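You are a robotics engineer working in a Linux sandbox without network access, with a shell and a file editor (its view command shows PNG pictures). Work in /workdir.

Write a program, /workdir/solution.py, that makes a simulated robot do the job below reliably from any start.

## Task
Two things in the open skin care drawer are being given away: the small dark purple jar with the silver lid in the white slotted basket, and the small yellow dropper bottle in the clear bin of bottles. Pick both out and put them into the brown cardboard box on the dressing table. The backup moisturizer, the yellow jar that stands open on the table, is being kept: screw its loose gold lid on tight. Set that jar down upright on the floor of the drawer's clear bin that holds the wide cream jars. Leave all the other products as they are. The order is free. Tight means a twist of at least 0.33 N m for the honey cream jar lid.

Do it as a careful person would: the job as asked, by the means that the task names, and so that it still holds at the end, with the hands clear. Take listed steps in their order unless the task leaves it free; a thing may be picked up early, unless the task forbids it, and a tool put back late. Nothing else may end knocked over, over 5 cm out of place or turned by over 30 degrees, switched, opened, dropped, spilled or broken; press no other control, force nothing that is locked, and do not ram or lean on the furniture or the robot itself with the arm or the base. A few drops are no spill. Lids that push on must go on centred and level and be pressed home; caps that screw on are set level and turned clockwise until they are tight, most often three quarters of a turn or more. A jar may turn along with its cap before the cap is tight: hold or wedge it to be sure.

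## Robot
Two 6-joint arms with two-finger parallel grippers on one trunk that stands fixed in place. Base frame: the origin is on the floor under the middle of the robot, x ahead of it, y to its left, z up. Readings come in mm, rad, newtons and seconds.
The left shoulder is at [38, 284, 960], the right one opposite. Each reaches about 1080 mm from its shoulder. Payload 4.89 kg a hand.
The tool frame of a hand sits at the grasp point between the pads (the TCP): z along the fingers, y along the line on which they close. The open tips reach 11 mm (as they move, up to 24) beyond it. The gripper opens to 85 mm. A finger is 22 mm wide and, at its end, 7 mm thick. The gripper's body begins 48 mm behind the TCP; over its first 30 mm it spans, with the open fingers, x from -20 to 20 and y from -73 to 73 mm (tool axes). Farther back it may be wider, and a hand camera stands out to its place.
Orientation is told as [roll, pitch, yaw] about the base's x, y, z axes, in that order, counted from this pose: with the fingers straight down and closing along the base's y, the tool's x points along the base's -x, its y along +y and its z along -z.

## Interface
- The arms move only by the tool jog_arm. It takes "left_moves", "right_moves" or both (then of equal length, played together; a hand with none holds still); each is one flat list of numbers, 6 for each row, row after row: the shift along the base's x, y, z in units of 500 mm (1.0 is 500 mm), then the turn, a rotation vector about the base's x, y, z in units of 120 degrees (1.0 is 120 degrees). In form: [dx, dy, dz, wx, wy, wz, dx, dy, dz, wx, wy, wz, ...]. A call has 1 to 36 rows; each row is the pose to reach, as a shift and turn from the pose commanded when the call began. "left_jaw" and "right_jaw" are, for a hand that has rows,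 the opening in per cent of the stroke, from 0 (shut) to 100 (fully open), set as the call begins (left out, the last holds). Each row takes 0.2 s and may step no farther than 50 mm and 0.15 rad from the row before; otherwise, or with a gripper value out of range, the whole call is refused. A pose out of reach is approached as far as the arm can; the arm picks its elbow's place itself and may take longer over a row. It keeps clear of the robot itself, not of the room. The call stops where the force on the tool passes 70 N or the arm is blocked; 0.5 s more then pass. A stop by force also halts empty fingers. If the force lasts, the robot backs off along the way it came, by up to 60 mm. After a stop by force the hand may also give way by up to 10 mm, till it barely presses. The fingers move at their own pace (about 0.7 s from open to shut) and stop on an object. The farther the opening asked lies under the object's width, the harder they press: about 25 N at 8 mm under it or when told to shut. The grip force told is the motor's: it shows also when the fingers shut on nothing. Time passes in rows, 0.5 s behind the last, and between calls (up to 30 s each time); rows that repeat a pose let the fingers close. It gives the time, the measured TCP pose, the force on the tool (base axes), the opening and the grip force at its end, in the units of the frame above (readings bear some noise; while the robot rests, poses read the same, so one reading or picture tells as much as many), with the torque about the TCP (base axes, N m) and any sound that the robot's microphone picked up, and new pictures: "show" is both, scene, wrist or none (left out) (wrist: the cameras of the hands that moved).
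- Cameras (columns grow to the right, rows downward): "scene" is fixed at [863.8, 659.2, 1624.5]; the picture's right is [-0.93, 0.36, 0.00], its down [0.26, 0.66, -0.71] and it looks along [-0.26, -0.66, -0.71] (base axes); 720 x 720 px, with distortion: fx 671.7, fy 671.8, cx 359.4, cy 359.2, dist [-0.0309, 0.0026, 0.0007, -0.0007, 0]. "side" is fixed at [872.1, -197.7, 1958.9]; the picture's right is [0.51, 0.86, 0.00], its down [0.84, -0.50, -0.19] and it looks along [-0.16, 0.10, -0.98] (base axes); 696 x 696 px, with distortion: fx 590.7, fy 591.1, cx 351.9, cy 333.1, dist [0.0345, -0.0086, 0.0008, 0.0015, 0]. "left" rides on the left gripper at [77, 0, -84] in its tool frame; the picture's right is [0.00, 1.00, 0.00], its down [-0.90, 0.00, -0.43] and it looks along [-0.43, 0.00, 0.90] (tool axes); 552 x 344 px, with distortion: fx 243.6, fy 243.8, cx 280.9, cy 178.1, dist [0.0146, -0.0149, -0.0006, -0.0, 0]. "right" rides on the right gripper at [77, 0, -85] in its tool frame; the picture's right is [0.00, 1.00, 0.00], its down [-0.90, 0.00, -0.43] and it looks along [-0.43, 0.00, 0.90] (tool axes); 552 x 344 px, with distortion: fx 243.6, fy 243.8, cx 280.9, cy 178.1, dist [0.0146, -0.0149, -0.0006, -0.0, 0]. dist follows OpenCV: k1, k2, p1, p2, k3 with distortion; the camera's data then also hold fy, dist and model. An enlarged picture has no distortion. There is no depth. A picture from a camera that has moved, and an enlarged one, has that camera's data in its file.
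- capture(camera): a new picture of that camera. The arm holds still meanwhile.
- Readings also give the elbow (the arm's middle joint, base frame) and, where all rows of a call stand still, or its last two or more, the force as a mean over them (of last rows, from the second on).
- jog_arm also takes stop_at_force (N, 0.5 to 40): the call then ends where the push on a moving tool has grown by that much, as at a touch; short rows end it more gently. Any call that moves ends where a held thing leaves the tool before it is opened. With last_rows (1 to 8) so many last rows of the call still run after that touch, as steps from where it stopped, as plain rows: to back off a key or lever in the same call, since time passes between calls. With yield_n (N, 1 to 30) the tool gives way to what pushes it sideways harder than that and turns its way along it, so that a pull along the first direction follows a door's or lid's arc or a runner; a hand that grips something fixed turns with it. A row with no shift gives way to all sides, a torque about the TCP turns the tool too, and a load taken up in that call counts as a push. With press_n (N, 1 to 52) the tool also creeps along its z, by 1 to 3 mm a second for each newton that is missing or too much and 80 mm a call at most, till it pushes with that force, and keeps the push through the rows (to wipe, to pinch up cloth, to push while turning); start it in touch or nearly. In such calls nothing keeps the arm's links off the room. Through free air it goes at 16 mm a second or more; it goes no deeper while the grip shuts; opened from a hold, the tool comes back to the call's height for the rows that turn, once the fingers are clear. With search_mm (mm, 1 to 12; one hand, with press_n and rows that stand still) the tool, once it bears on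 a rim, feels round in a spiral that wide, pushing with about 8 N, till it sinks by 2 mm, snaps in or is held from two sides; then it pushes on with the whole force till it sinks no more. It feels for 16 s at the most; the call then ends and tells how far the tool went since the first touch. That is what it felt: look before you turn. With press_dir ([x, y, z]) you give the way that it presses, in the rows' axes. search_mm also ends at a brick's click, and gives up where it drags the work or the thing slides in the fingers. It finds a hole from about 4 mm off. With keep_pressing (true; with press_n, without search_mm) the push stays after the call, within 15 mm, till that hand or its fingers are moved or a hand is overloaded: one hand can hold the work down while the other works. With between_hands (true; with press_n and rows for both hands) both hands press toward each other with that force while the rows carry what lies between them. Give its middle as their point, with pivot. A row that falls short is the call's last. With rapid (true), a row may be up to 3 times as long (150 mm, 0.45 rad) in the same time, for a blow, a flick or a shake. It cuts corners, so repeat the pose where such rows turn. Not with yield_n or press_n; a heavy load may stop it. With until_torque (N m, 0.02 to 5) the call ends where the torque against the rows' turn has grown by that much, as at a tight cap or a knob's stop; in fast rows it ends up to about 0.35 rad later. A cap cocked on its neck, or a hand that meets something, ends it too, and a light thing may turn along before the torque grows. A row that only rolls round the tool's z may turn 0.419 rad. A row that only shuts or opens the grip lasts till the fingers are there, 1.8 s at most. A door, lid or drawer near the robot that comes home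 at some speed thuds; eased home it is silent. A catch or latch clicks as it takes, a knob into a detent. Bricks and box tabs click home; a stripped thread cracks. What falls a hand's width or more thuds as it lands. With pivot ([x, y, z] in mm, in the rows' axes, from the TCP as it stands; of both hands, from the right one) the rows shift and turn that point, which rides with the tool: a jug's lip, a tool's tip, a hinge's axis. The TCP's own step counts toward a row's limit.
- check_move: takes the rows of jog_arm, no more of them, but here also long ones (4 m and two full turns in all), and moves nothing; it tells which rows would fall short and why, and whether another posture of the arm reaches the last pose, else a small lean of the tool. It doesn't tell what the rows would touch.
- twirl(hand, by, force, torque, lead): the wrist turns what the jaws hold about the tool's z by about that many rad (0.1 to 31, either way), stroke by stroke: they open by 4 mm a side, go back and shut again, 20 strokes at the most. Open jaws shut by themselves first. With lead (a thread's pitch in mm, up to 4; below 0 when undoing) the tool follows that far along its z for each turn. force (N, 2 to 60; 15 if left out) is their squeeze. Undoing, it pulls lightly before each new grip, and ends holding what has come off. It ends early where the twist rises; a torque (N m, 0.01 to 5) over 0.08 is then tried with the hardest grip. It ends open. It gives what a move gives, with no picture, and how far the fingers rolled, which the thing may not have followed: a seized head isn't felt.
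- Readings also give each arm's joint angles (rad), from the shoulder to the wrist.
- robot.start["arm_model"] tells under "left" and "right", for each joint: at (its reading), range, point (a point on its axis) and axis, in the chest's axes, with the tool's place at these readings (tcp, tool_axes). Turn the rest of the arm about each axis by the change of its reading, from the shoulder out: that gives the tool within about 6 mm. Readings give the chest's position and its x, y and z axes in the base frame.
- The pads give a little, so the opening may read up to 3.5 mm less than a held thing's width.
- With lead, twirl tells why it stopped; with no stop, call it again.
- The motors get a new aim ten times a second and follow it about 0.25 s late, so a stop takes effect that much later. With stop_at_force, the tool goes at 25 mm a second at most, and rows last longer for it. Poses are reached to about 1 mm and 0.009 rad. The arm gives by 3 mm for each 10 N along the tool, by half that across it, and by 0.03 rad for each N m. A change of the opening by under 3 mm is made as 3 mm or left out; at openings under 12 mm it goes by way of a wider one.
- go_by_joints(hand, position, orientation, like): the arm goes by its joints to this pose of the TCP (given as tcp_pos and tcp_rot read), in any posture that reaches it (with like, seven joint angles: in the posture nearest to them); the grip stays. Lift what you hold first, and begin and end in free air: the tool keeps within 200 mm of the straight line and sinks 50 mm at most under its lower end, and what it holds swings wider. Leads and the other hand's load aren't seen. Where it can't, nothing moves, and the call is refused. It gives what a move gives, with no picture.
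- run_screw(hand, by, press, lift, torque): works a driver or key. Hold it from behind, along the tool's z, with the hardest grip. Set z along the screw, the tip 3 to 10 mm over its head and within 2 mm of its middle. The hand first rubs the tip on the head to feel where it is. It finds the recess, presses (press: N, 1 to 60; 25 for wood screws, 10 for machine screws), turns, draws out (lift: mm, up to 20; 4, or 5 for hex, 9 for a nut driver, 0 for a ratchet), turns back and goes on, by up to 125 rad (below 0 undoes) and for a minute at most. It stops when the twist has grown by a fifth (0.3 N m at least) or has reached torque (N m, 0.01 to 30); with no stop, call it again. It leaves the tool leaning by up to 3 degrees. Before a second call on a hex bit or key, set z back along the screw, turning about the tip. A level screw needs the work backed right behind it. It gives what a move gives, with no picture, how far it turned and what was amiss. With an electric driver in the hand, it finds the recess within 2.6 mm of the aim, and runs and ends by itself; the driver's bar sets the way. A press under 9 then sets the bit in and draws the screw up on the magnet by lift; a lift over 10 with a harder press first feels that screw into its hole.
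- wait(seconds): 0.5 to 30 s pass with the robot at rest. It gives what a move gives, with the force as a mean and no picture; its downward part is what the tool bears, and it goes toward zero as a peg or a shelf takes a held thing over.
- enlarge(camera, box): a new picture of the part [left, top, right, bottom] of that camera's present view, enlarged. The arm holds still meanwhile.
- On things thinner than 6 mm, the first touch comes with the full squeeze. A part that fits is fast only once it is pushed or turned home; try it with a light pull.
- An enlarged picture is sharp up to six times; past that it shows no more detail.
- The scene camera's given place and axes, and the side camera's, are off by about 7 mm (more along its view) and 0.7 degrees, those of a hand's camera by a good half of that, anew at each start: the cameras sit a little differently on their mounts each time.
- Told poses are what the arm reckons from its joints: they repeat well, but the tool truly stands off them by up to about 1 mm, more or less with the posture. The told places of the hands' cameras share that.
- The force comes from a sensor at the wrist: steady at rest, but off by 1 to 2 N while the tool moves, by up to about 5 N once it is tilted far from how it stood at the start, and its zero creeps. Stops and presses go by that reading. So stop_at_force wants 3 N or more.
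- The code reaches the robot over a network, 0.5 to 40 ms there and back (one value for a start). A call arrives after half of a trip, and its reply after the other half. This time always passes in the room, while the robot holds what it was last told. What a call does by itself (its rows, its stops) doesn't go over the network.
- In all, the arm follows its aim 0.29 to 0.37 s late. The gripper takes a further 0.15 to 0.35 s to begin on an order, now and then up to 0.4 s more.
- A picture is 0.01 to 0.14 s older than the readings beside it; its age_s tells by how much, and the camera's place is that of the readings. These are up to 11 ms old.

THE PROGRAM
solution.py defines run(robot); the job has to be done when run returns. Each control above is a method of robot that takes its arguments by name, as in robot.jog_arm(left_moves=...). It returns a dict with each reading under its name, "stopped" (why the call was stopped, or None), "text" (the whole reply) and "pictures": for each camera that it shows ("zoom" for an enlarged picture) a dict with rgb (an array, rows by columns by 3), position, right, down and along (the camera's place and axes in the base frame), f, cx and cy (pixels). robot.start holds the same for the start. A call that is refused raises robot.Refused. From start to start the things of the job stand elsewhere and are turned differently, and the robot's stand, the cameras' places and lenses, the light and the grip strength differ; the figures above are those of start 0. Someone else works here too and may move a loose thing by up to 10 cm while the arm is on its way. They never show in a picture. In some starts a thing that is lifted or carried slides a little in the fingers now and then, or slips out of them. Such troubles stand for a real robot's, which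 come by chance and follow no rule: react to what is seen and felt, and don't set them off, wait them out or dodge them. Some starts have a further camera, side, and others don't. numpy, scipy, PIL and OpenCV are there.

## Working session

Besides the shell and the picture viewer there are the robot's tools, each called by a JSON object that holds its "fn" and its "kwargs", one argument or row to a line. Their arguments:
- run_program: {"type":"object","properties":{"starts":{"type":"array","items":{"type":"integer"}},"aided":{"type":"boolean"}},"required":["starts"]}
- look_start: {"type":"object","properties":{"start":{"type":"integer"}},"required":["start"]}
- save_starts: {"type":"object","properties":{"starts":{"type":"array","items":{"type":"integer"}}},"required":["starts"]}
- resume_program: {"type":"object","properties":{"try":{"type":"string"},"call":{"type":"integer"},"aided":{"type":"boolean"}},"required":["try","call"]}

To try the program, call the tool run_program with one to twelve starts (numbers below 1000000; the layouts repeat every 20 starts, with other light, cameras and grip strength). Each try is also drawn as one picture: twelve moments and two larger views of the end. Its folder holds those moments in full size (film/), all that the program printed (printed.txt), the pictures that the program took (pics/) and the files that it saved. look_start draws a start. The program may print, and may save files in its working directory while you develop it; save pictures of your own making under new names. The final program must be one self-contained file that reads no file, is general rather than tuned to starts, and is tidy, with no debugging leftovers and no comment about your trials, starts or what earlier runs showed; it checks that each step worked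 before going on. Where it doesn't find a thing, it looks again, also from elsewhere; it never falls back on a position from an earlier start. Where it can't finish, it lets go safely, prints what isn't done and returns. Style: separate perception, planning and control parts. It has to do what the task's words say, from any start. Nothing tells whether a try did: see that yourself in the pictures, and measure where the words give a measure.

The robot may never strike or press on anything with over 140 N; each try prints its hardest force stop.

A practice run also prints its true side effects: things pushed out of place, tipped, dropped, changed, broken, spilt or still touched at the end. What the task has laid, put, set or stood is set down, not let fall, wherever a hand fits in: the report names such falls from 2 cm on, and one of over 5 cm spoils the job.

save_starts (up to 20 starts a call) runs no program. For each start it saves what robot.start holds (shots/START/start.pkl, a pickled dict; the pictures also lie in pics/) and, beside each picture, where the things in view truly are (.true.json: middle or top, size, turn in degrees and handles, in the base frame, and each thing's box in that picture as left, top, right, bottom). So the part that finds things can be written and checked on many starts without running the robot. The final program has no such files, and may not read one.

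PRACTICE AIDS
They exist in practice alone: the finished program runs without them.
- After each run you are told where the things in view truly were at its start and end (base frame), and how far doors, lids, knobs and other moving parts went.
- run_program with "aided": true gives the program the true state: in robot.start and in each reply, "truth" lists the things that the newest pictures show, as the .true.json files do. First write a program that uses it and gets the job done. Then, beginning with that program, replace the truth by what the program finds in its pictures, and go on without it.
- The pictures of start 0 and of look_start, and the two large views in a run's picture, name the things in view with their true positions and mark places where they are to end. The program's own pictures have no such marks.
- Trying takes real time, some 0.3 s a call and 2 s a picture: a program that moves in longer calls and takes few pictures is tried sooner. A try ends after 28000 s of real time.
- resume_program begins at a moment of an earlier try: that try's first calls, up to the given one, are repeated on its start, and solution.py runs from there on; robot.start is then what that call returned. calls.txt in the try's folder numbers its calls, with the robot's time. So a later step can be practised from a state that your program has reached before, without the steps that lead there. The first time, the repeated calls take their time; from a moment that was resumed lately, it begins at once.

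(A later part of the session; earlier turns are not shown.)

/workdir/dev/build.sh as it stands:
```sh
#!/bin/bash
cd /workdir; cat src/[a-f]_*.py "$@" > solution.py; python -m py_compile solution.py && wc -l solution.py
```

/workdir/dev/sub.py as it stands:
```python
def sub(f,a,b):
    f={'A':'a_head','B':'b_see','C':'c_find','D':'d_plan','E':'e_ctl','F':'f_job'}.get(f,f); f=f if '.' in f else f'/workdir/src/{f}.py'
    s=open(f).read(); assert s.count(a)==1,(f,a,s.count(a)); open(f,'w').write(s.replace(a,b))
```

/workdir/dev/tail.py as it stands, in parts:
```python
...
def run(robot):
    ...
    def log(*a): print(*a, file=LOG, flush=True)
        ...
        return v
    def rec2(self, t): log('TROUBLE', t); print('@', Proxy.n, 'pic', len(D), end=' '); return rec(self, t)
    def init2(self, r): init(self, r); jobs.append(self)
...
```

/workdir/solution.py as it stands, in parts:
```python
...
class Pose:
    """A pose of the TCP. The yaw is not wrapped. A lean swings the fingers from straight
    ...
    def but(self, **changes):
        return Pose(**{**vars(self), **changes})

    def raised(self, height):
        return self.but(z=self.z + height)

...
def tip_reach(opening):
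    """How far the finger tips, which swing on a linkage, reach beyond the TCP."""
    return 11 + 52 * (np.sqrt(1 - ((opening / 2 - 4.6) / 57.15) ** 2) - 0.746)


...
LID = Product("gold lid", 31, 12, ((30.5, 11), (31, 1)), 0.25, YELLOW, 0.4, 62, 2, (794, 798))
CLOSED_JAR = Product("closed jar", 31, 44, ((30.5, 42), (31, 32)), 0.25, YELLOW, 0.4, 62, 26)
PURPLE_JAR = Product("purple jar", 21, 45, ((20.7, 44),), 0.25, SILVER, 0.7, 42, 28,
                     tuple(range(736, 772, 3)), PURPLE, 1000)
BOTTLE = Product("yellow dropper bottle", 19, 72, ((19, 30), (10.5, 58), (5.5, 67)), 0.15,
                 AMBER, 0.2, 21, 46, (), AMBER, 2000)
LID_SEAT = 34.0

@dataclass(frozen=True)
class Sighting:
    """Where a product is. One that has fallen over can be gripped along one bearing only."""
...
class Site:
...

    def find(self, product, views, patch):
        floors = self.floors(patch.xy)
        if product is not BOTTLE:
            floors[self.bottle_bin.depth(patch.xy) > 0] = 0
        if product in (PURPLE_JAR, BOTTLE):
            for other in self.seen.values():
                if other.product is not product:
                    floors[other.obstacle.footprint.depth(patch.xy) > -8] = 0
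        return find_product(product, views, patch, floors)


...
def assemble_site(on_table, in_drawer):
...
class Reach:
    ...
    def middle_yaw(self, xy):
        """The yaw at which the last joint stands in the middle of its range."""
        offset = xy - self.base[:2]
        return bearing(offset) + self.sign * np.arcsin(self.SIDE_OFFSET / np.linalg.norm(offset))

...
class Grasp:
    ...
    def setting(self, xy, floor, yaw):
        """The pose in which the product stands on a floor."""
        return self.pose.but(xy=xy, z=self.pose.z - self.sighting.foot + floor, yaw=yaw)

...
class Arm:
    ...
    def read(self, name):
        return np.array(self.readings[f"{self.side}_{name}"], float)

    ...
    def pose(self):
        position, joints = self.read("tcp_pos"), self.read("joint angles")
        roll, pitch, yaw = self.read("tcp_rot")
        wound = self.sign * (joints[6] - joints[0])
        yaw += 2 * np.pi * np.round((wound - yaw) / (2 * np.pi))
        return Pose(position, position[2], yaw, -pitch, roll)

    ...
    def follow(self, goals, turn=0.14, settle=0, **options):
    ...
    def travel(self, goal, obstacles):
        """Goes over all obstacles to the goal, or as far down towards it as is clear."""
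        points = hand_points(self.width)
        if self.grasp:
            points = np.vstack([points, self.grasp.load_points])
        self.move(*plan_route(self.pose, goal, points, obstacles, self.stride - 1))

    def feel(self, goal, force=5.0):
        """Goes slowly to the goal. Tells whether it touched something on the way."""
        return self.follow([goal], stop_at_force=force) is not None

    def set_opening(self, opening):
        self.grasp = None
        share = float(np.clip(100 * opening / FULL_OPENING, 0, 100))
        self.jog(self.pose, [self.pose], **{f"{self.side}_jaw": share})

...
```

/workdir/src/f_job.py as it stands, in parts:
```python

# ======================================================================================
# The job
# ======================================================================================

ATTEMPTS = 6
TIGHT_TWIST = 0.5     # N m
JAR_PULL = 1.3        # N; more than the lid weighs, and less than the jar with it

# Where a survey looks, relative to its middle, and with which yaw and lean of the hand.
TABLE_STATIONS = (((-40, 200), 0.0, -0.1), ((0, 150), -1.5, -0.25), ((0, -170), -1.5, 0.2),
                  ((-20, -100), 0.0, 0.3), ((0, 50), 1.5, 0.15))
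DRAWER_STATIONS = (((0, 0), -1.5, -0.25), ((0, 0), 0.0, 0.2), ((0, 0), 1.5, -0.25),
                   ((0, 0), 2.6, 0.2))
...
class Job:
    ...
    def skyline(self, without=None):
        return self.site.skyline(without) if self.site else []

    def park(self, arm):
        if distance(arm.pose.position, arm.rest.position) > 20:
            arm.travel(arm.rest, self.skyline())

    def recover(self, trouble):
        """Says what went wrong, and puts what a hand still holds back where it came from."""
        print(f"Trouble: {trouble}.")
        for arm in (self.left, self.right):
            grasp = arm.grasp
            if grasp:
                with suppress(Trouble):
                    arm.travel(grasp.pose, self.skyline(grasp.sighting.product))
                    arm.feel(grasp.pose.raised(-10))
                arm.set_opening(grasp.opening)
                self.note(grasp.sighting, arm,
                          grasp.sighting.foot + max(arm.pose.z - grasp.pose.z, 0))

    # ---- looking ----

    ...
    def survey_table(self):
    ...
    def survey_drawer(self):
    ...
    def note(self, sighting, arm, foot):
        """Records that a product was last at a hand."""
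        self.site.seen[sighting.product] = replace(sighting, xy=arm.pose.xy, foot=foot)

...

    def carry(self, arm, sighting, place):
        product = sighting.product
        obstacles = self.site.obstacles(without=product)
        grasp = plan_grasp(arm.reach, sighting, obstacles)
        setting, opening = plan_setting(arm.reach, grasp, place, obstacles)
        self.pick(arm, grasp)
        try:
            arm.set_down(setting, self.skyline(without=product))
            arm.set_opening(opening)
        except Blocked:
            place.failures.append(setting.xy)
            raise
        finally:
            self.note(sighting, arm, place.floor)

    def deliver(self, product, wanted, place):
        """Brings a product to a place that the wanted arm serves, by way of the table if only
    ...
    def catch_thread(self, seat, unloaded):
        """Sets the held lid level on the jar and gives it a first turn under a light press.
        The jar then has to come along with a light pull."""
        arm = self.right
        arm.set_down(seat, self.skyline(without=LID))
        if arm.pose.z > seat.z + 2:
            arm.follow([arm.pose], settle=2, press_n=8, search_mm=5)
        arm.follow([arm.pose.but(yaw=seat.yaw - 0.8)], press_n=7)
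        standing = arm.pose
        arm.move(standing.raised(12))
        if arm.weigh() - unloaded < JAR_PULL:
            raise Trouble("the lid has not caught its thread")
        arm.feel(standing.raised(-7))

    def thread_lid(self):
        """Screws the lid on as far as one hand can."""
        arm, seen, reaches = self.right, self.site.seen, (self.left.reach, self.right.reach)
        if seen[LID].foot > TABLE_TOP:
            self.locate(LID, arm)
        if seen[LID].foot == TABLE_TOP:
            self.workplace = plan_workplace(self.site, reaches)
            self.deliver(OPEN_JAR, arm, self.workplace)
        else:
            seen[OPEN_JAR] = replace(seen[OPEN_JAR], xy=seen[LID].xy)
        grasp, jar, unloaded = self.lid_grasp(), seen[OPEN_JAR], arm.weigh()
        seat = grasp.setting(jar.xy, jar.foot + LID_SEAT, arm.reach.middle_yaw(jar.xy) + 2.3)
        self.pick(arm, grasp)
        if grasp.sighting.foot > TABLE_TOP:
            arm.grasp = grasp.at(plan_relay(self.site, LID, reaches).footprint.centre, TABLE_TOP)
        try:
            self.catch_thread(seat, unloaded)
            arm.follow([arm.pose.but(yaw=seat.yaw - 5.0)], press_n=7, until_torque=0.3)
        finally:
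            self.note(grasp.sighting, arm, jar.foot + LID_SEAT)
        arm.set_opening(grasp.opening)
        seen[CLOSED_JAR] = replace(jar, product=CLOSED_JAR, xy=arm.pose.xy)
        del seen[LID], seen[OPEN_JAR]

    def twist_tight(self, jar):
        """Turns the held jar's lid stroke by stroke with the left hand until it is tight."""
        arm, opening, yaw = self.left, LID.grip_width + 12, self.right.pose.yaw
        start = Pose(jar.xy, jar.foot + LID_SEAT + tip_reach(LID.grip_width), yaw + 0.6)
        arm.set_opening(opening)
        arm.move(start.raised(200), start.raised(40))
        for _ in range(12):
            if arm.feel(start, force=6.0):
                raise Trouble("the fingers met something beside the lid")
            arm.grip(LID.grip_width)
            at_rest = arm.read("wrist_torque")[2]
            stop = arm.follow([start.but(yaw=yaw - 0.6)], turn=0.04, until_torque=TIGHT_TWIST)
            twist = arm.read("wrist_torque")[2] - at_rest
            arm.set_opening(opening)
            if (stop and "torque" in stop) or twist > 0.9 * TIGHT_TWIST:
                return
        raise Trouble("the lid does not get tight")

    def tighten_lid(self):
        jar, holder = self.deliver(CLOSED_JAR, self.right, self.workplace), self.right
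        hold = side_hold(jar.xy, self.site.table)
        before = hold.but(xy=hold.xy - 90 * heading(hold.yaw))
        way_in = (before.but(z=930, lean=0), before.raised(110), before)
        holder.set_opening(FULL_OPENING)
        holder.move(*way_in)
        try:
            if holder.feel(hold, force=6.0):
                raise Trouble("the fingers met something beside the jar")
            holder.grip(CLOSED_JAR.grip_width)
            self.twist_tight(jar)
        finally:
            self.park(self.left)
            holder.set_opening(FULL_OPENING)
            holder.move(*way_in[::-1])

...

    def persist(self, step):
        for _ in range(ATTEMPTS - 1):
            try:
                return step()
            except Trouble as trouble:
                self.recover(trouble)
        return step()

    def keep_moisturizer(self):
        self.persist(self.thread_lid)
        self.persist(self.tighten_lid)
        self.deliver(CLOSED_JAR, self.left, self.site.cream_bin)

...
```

```bash
cd /workdir && awk '/^13[6-9] /{f=1} f' runs/031_start123/log.txt | cut -c1-190 | head -62
```

```text
136 377.8 left 18 {} [717.6 288.1 875.6] [-0.15 -0.01  0.  ] miss 0.8 w 30.7 g 0.1 F [0.1 0.9 0.5] T [-0.13  0.02  0.  ]
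137   PIC 39 pick/pick/carry/deliver
138 381.4 left 3 {'stop_at_force': 6.0} [717.7 287.4 803.3] [-0.15 -0.   -0.01] miss 0.4 w 30.7 g 0.2 F [0.4 0.3 0.9] T [-0.05  0.05  0.01]
139 383.4 left 1 {'left_jaw': 14.12} [717.1 287.  803.4] [-0.15  0.01  0.  ] miss 0.7 w 20.8 g 32.4 F [1.1 1.4 3. ] T [-0.07 -0.01  0.01]
141 385.9 left 1 {'left_jaw': 36.47} [717.3 287.2 898.9] [-0.15  0.01 -0.  ] miss 0.2 w 30.7 g 0.1 F [ 0.1  0.3 -0.1] T [-0.05  0.01 -0.02]
141 385.9 left 28 {} [717.3 287.2 898.9] [-0.15  0.01 -0.  ] miss 393.4 w 30.7 g 0.1 F [ 0.1  0.3 -0.1] T [-0.05  0.01 -0.02]
TROUBLE the yellow dropper bottle slipped out of the fingers
142 389.4 left 14 {} [ 489.8  419.7 1099.7] [0. 0. 0.] miss 0.5 w 30.7 g 0.0 F [0.1 0.5 0.2] T [-0.08  0.01  0.  ]
143 393.8 right 18 {} [ 741.9 -582.3 1076.1] [-1.5  -0.25  0.  ] miss 0.4 w 49.9 g 0.0 F [-0.5  0.6 -0.1] T [-0.1  -0.07 -0.01]
144   PIC 40 deliver/give_away
145 398.3 right 19 {} [ 643.8 -544.3 1062.6] [-0.01  0.2   0.  ] miss 0.5 w 49.9 g 0.0 F [ 0.3 -0.5 -0.7] T [0.07 0.03 0.01]
146   PIC 41 deliver/give_away
147 403.0 right 20 {} [ 741.1 -507.9 1075.6] [ 1.5  -0.25  0.01] miss 0.7 w 49.9 g 0.1 F [ 0.  -0.7 -0.9] T [ 0.07  0.02 -0.01]
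148   PIC 42 deliver/give_away
    best_outline 0.1s 0.70 [ 738.68 -543.68] 2.840
    best_outline 0.0s 0.72 [ 740.68 -545.68] 2.830
    find_box 0.2s [ 740.68 -545.68] 162.1 true [739.0, -546.0, 805.0] -18.0
149 407.5 right 18 {} [ 490.5 -420.  1100.2] [ 0.  0. -0.] miss 0.5 w 49.9 g 0.1 F [-0.7  0.7 -0.3] T [-0.09 -0.09  0.  ]
150 411.7 left 17 {} [718.  242.7 935.9] [-1.56 -0.   -0.01] miss 0.6 w 30.7 g 0.1 F [0.4 1.2 0.2] T [-0.18  0.05  0.  ]
151   PIC 43 locate/deliver/give_away
152 418.2 left 29 {} [716.9 332.  936. ] [ 1.57 -0.    0.  ] miss 0.2 w 30.7 g 0.1 F [-0.5  0.1  0. ] T [-0.02 -0.08  0.  ]
153   PIC 44 locate/deliver/give_away
    find_fallen 0.0s yellow dropper bottle None
    find_standing 0.1s yellow dropper bottle pics [43, 44] [717.3 287.7] foot 733.0 across None err [1.3 0.7] dz 0 tilt 0
    table_place 0.0s [ 766.1 -100.1]
    plan_grasp 1.0s [717.3  287.7  802.93] yaw -0.15 lean 0.0 opening 31.0
    plan_setting 0.0s [ 766.1  -100.1   829.93] yaw -0.18
154 423.7 left 18 {} [717.7 288.4 875.9] [-0.14 -0.    0.  ] miss 1.0 w 30.7 g 0.2 F [ 0.2  1.1 -0.1] T [-0.16  0.02  0.  ]
155   PIC 45 pick/pick/carry/deliver
156 427.4 left 3 {'stop_at_force': 6.0} [716.8 287.2 802.8] [-0.14 -0.    0.  ] miss 0.7 w 30.7 g 0.0 F [0.  0.8 0.1] T [-0.11 -0.02  0.  ]
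157 428.9 left 1 {'left_jaw': 14.12} [716.8 287.2 802.7] [-0.14 -0.    0.  ] miss 0.1 w 20.8 g 27.3 F [-0.2  0.4  0.3] T [-0.09 -0.04  0.01]
159 431.7 left 1 {'left_jaw': 36.47} [717.1 287.1 898.5] [-0.14 -0.    0.  ] miss 0.1 w 30.7 g 0.0 F [0.4 0.8 0.3] T [-0.13  0.06 -0.01]
159 431.7 left 28 {} [717.1 287.1 898.5] [-0.14 -0.    0.  ] miss 393.3 w 30.7 g 0.0 F [0.4 0.8 0.3] T [-0.13  0.06 -0.01]
TROUBLE the yellow dropper bottle slipped out of the fingers
160 435.2 left 14 {} [ 489.9  419.8 1099.9] [-0.  0.  0.] miss 0.2 w 30.7 g 0.0 F [ 0.9  0.1 -0.3] T [-0.01  0.13  0.  ]
161 439.5 right 18 {} [ 742.8 -582.8 1075.9] [-1.5  -0.25  0.  ] miss 0.6 w 49.9 g 0.0 F [ 0.4  0.5 -0.1] T [-0.09  0.04  0.01]
162   PIC 46 deliver/give_away
163 444.2 right 20 {} [ 645.9 -545.9 1062.9] [-0.   0.2  0. ] miss 0.4 w 49.9 g 0.0 F [ 0.9 -0.3 -1.2] T [0.04 0.09 0.02]
164   PIC 47 deliver/give_away
165 449.0 right 20 {} [ 743.4 -508.2 1075.8] [ 1.5  -0.25  0.  ] miss 0.3 w 49.9 g 0.0 F [-0.3 -0.3 -0.6] T [ 0.   -0.03  0.02]
166   PIC 48 deliver/give_away
    best_outline 0.1s 0.70 [ 741.08 -546.26] 2.840
    best_outline 0.0s 0.73 [ 741.08 -545.26] 2.830
    find_box 0.2s [ 741.08 -545.26] 162.1 true [739.0, -546.0, 805.0] -18.0
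167 453.5 right 18 {} [ 490.7 -420.2 1099.7] [ 0.   -0.01 -0.  ] miss 0.7 w 49.9 g 0.1 F [-0.8  0.  -0.4] T [ 0.01 -0.11  0.  ]
168 457.6 left 17 {} [717.2 242.2 935.9] [-1.56 -0.    0.  ] miss 0.2 w 30.7 g 0.1 F [0.2 0.5 0.2] T [-0.08  0.02 -0.01]
169   PIC 49 locate/deliver/give_away
170 464.1 left 29 {} [716.9 332.  936.2] [ 1.57 -0.   -0.  ] miss 0.2 w 30.7 g 0.2 F [-0.2 -0.1  0.8] T [ 0.01 -0.05  0.  ]
171   PIC 50 locate/deliver/give_away
    find_fallen 0.0s yellow dropper bottle None
    find_standing 0.1s yellow dropper bottle pics [49, 50] [716.1 292.6] foot 733.0 across None err [ 0.1 -0.4] dz 0 tilt 0
    table_place 0.0s [ 766.1 -100.1]
    plan_grasp 1.0s [716.1  292.6  802.93] yaw 0.01 lean 0.0 opening 31.0
    plan_setting 0.0s [ 766.1  -100.1   829.93] yaw -0.03
172 469.3 left 16 {} [716.2 292.7 875.6] [0.02 0.   0.  ] miss 0.4 w 30.7 g 0.0 F [-0.4  0.8  0.1] T [-0.12 -0.07 -0.01]
173   PIC 51 pick/pick/carry/deliver
174 472.9 left 3 {'stop_at_force': 6.0} [716.1 292.8 802.7] [0.01 0.   0.  ] miss 0.3 w 30.7 g 0.1 F [0.  0.7 0.2] T [-0.1   0.   -0.02]
175 474.2 left 1 {'left_jaw': 14.12} [716.  292.8 802.6] [0.01 0.   0.  ] miss 0.1 w 21.1 g 27.6 F [0.  0.4 0.3] T [-0.03  0.02 -0.01]
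176 480.6 left 28 {} [ 765.7 -100.   849.7] [-0.03 -0.   -0.  ] miss 0.5 w 21.1 g 27.8 F [ 0.   0.6 -1.1] T [-0.11  0.01 -0.02]
177 482.4 left 2 {'stop_at_force': 5.0} [ 766.3 -100.9  829. ] [-0.03  0.   -0.  ] miss 6.1 w 21.1 g 28.0 F [0.2 0.5 1.1] T [-0.07 -0.01  0.01] stopped in row 2 (left hand): the force on the
178 483.7 left 1 {'left_jaw': 34.12} [ 766.7 -100.7  828.9] [-0.03  0.   -0.  ] miss 0.5 w 29.1 g 0.2 F [-0.2  0.4  0.1] T [-0.08 -0.04  0.02]
179 489.4 left 25 {} [ 489.8  419.9 1099.9] [-0.   -0.01  0.  ] miss 0.3 w 29.1 g 0.0 F [-0.5  1.1  0.2] T [-0.16 -0.08 -0.01]
```

```bash
cd /workdir && for d in runs/031_*; do echo "== $d $(grep WEIGH $d/log.txt | awk '{print $3}' | tr '\n' ' ')"; grep "until_torque': 0.5" $d/log.txt | sed -E "s/.*\} (\[[^]]*\]) (\[[^]]*\]).* F (\[[^]]*\]) T (\[[^]]*\])(.*)/\2 F\3 T\4 \5/" | cut -c1-150; done; grep -h "until_torque': 0.5" runs/031_start121/log.txt | tail -1; sed -n 1,3p runs/031_start121/calls.txt
```

```text
== runs/031_start121 -0.2 2.1 
[-0.34 -0.    0.  ] F[ 0.7 -0.8  2. ] T[0.09 0.07 0.1 ] 
[ 0.58 -0.    0.  ] F[-1.2 -0.8 -0.1] T[ 0.15 -0.19 -0.03]  stopped in row 9 (left hand): the torque grew by the amount asked; the commanded pose is n
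== runs/031_start122 0.6 2.8 
[-0.35  0.    0.  ] F[ 0.6 -0.4  1.6] T[0.01 0.02 0.05] 
[ 0.37 -0.    0.  ] F[-0.5  0.9  1. ] T[-0.02  0.12 -0.18]  stopped in row 14 (left hand): the torque grew by the amount asked; the commanded pose is 
== runs/031_start123 0.8 3.2 
[-0.34 -0.    0.  ] F[-0.6  1.6  0. ] T[-0.02  0.04  0.28] 
[ 0.66 -0.    0.  ] F[-0.5  0.7  0.2] T[-0.02  0.   -0.14]  stopped in row 6 (left hand): the torque grew by the amount asked; the commanded pose is n
== runs/031_start124 -0.1 1.9 
[-0.35  0.    0.  ] F[ 0.9 -2.4 -0.1] T[0.12 0.04 0.08] 
[0.51 0.   0.  ] F[0.2 0.2 0. ] T[ 0.02  0.04 -0.1 ]  stopped in row 10 (left hand): the torque grew by the amount asked; the commanded pose is now th
== runs/031_start125 -0.7 2.3 
[-0.33  0.   -0.  ] F[ 2.6 -1.4  1. ] T[0.01 0.03 0.06] 
[ 0.5 -0.   0. ] F[ 0.8 -1.   0.9] T[ 0.06  0.04 -0.04]  stopped in row 11 (left hand): the torque grew by the amount asked; the commanded pose is now
== runs/031_start126 0.8 3.6 
[-0.32 -0.    0.  ] F[0.1 0.8 1.4] T[-0.09  0.03  0.28] 
[ 0.67 -0.   -0.  ] F[0.7 0.4 1.2] T[-0.02  0.1  -0.02]  stopped in row 7 (left hand): the torque grew by the amount asked; the commanded pose is now 
== runs/031_start127 -0.6 2.2 
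[-0.35  0.    0.  ] F[ 0.4 -0.5 -0.3] T[0.07 0.03 0.07] 
[ 0.34 -0.   -0.  ] F[-0.1 -0.7 -0.4] T[ 0.    0.04 -0.09]  stopped in row 15 (left hand): the torque grew by the amount asked; the commanded pose is 
== runs/031_start128 0.2 2.4 
[-0.34 -0.   -0.  ] F[-4.6  2.6  2.2] T[-0.06  0.02  0.06] 
[0.41 0.   0.01] F[-0.6  1.1  0.2] T[-0.01  0.02 -0.03]  stopped in row 13 (left hand): the torque grew by the amount asked; the commanded pose is now
== runs/031_start129 0.2 1.9 
[-0.35 -0.   -0.  ] F[-0.7 -1.   0.4] T[-0.13 -0.04  0.06] 
[ 0.32 -0.   -0.  ] F[ 0.3 -0.5  0. ] T[ 0.1   0.06 -0.14]  stopped in row 15 (left hand): the torque grew by the amount asked; the commanded pose is 
== runs/031_start130 0.5 2.0 
[-0.36  0.   -0.  ] F[ 1.2 -1.   0.1] T[0.05 0.06 0.04] 
[0.3 0.  0. ] F[-0.6  0.8  0.3] T[-0.03 -0.07 -0.04]  stopped in row 15 (left hand): the torque grew by the amount asked; the commanded pose is now th
== runs/031_start131 0.5 2.2 
[-0.35  0.   -0.  ] F[-0.5  0.3 -0.6] T[ 0.   -0.13  0.05] 
[ 0.54 -0.    0.  ] F[-0.9  0.1  0.4] T[-0.05 -0.1  -0.03]  stopped in row 9 (left hand): the torque grew by the amount asked; the commanded pose is n
== runs/031_start132 -0.1 2.5 
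[-0.34  0.    0.  ] F[-0.1  0.1 -0.5] T[-0.08 -0.04  0.08] 
[ 0.4 -0.   0. ] F[ 0.  -0.3  0.1] T[ 0.08  0.   -0.12]  stopped in row 13 (left hand): the torque grew by the amount asked; the commanded pose is now
90 247.1 left 31 {'until_torque': 0.5} [723.4  42.  812.4] [ 0.58 -0.    0.  ] miss 0.4 w 61.6 g 21.7 F [-1.2 -0.8 -0.1] T [ 0.15 -0.19 -0.03] stopped in row 9 (left hand): the torque grew by the amount asked; the commanded pose is now the measured one
1 2.4 s jog_arm
2 5.3 s jog_arm
3 5.4 s capture
```

View /workdir/runs/031_start122/film.png

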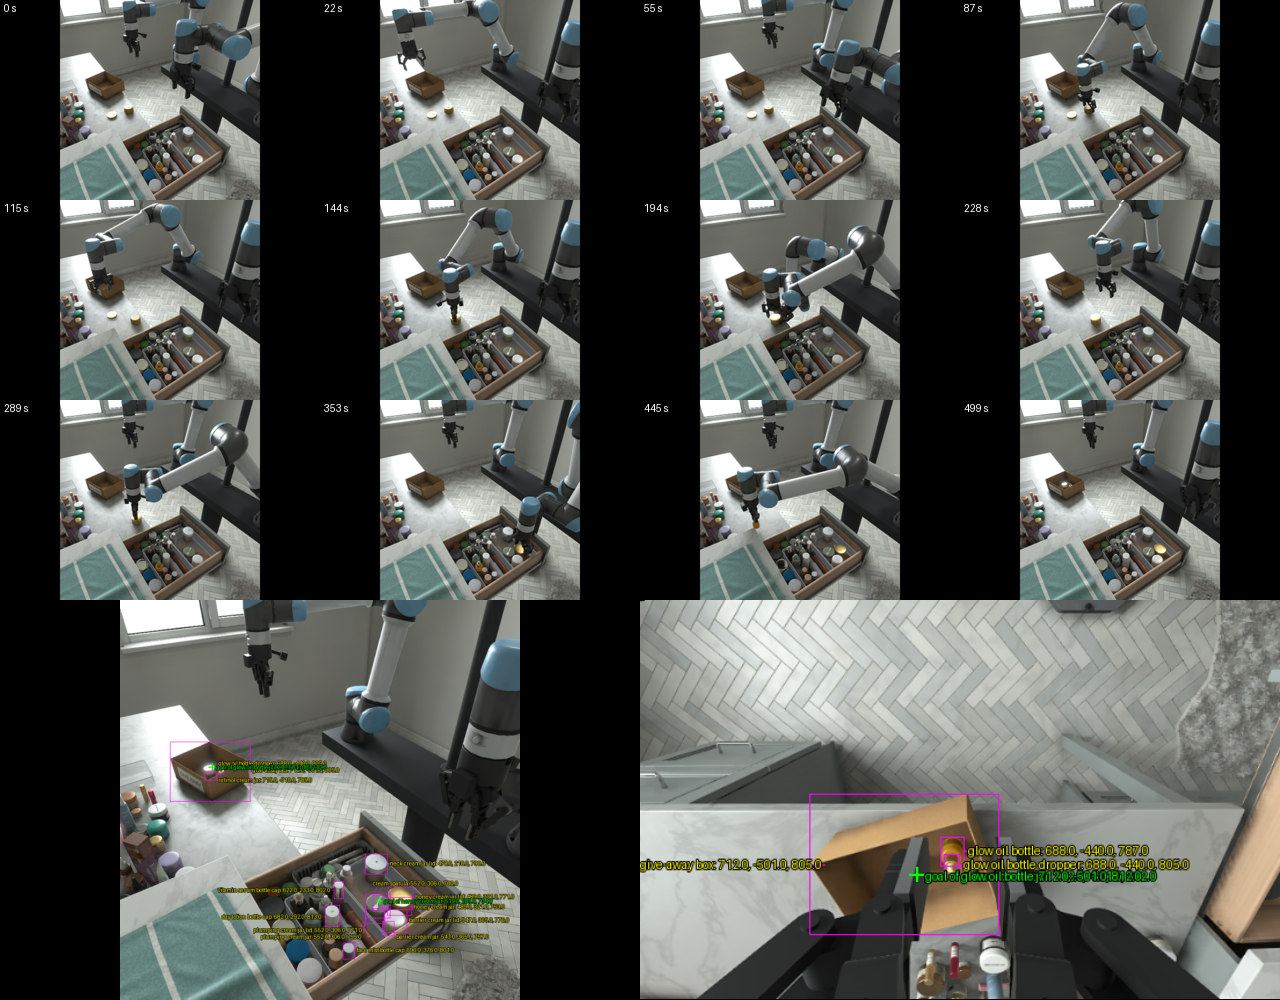

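```bash
cd /workdir && python - <<'EOF'
exec(open('dev/sub.py').read())
sub('F','''JAR_PULL = 1.3        # N; more than the lid weighs, and less than the jar with it
''','''JAR_PULL = 1.3        # N; more than the lid weighs, and less than the jar with it
WIND_UP = 2.3         # how far the wrist is wound back before it screws the lid on
FIRST_TURN = 0.8      # enough for the thread to catch
ONE_HAND_TURN = 5.0   # what is left of the wrist's range from there
STROKE = 1.2          # one tightening turn, between the fingers that hold the jar
''')
sub('F','seat.yaw - 0.8)','seat.yaw - FIRST_TURN)')
sub('F','seat.yaw - 5.0)], press_n=7, until_torque=0.3)','seat.yaw - ONE_HAND_TURN)], press_n=7, until_torque=0.3)')
sub('F','''        seat = grasp.setting(jar.xy, jar.foot + LID_SEAT, arm.reach.middle_yaw(jar.xy) + 2.3)
''','''        seat = grasp.setting(jar.xy, jar.foot + LID_SEAT, arm.reach.middle_yaw(jar.xy) + WIND_UP)
''')
sub('F','''        arm, opening, yaw = self.left, LID.grip_width + 12, self.right.pose.yaw
        start = Pose(jar.xy, jar.foot + LID_SEAT + tip_reach(LID.grip_width), yaw + 0.6)
''','''        arm, opening = self.left, LID.grip_width + 12
        start = Pose(jar.xy, jar.foot + LID_SEAT + tip_reach(LID.grip_width),
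                     self.right.pose.yaw + STROKE / 2)
''')
sub('F','''            stop = arm.follow([start.but(yaw=yaw - 0.6)], turn=0.04, until_torque=TIGHT_TWIST)
''','''            stop = arm.follow([start.but(yaw=start.yaw - STROKE)], turn=0.04,
                              until_torque=TIGHT_TWIST)
''')
sub('F','''    def tighten_lid(self):
''','''    def tighten_lid(self):
        """Holds the jar's body with the right hand while the left one tightens the lid."""
''')
sub('F','''        finally:
            self.park(self.left)
''','''        finally:
            with suppress(Trouble):
                self.park(self.left)
''')
sub('F','''        """Screws the lid on as far as one hand can."""
''','''        """Screws the lid on as far as one hand can. It may already rest on the jar."""
''')
sub('F','''        for arm in (self.left, self.right):
            grasp = arm.grasp
            if grasp:
                with suppress(Trouble):
                    arm.travel(grasp.pose, self.skyline(grasp.sighting.product))
                    arm.feel(grasp.pose.raised(-10))
                arm.set_opening(grasp.opening)
                self.note(grasp.sighting, arm,
                          grasp.sighting.foot + max(arm.pose.z - grasp.pose.z, 0))
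''','''        for arm in (self.left, self.right):
            grasp = arm.grasp
            if grasp:
                with suppress(Trouble):
                    arm.travel(grasp.pose, self.skyline(grasp.sighting.product))
                    arm.feel(grasp.pose.raised(-10))
                with suppress(Trouble):
                    arm.set_opening(grasp.opening)
                self.note(grasp.sighting, arm,
                          grasp.sighting.foot + max(arm.pose.z - grasp.pose.z, 0))
''')
s=open('src/f_job.py').read()
i=s.index('    def keep_moisturizer(self):')
s=s[:i]+'''    def succeeds(self, step):
        """Whatever ends a step early, the hands are left empty."""
        try:
            step()
        except Exception as trouble:
            self.recover(trouble)
            return False
        return True

    def survey(self):
        self.site = assemble_site(self.survey_table(), self.survey_drawer())

    def keep_moisturizer(self):
        self.persist(self.thread_lid)
        self.persist(self.tighten_lid)
        self.deliver(CLOSED_JAR, self.left, self.site.cream_bin)

    def give_away(self, product):
        self.deliver(product, self.right, self.site.box)

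    def do(self):
        """Does what it can, and returns what is not done."""
        steps = {"closing the yellow jar and storing it in the cream bin": self.keep_moisturizer,
                 "putting the purple jar into the box": partial(self.give_away, PURPLE_JAR),
                 "putting the dropper bottle into the box": partial(self.give_away, BOTTLE)}
        surveyed = self.succeeds(self.survey)
        undone = [name for name, step in steps.items() if not (surveyed and self.succeeds(step))]
        for arm in (self.left, self.right):
            self.succeeds(partial(self.park, arm))
        return undone


def run(robot):
    undone = Job(robot).do()
    print("Not done: " + "; ".join(undone) + "." if undone else "The job is done.")
'''
open('src/f_job.py','w').write(s)
sub('F','''    def persist(self, step):
''','''    def persist(self, step):
        """Tries a step again after each trouble; the last one is passed on."""
''')
sub('F','''    def carry(self, arm, sighting, place):
''','''    def carry(self, arm, sighting, place):
        """Picks a product up and sets it down in a place, with one arm."""
''')
sub('C','''@dataclass
class Place:''','''# ======================================================================================
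# Perception: the picture of the whole site
# ======================================================================================

@dataclass
class Place:''')
sub('C','''    def find(self, product, views, patch):
''','''    def find(self, product, views, patch):
        """Looks for a product wherever it can be, but not where another one is known to be."""
''')
sub('dev/tail.py',"def rec2(self, t): log('TROUBLE', t);","def rec2(self, t): log('TROUBLE', t, '' if isinstance(t, Trouble) else traceback.format_exc());")
EOF
dev/build.sh && (python -m pyflakes solution.py 2>&1 | head; python - <<'EOF'
import ast,re,collections
s=open('/workdir/solution.py').read(); t=ast.parse(s)
names=[n.name for n in ast.walk(t) if isinstance(n,(ast.FunctionDef,ast.ClassDef))]+[x.id for n in t.body if isinstance(n,ast.Assign) for g in n.targets for x in ast.walk(g) if isinstance(x,ast.Name)]
print([n for n in set(names) if len(re.findall(r'\b'+n+r'\b',s))<2])
print([i+1 for i,l in enumerate(s.split('\n')) if len(l)>100])
EOF
); dev/build.sh dev/tail.py
```

```text
1468 solution.py
python3.13: No module named pyflakes
['run']
[]
1539 solution.py
```

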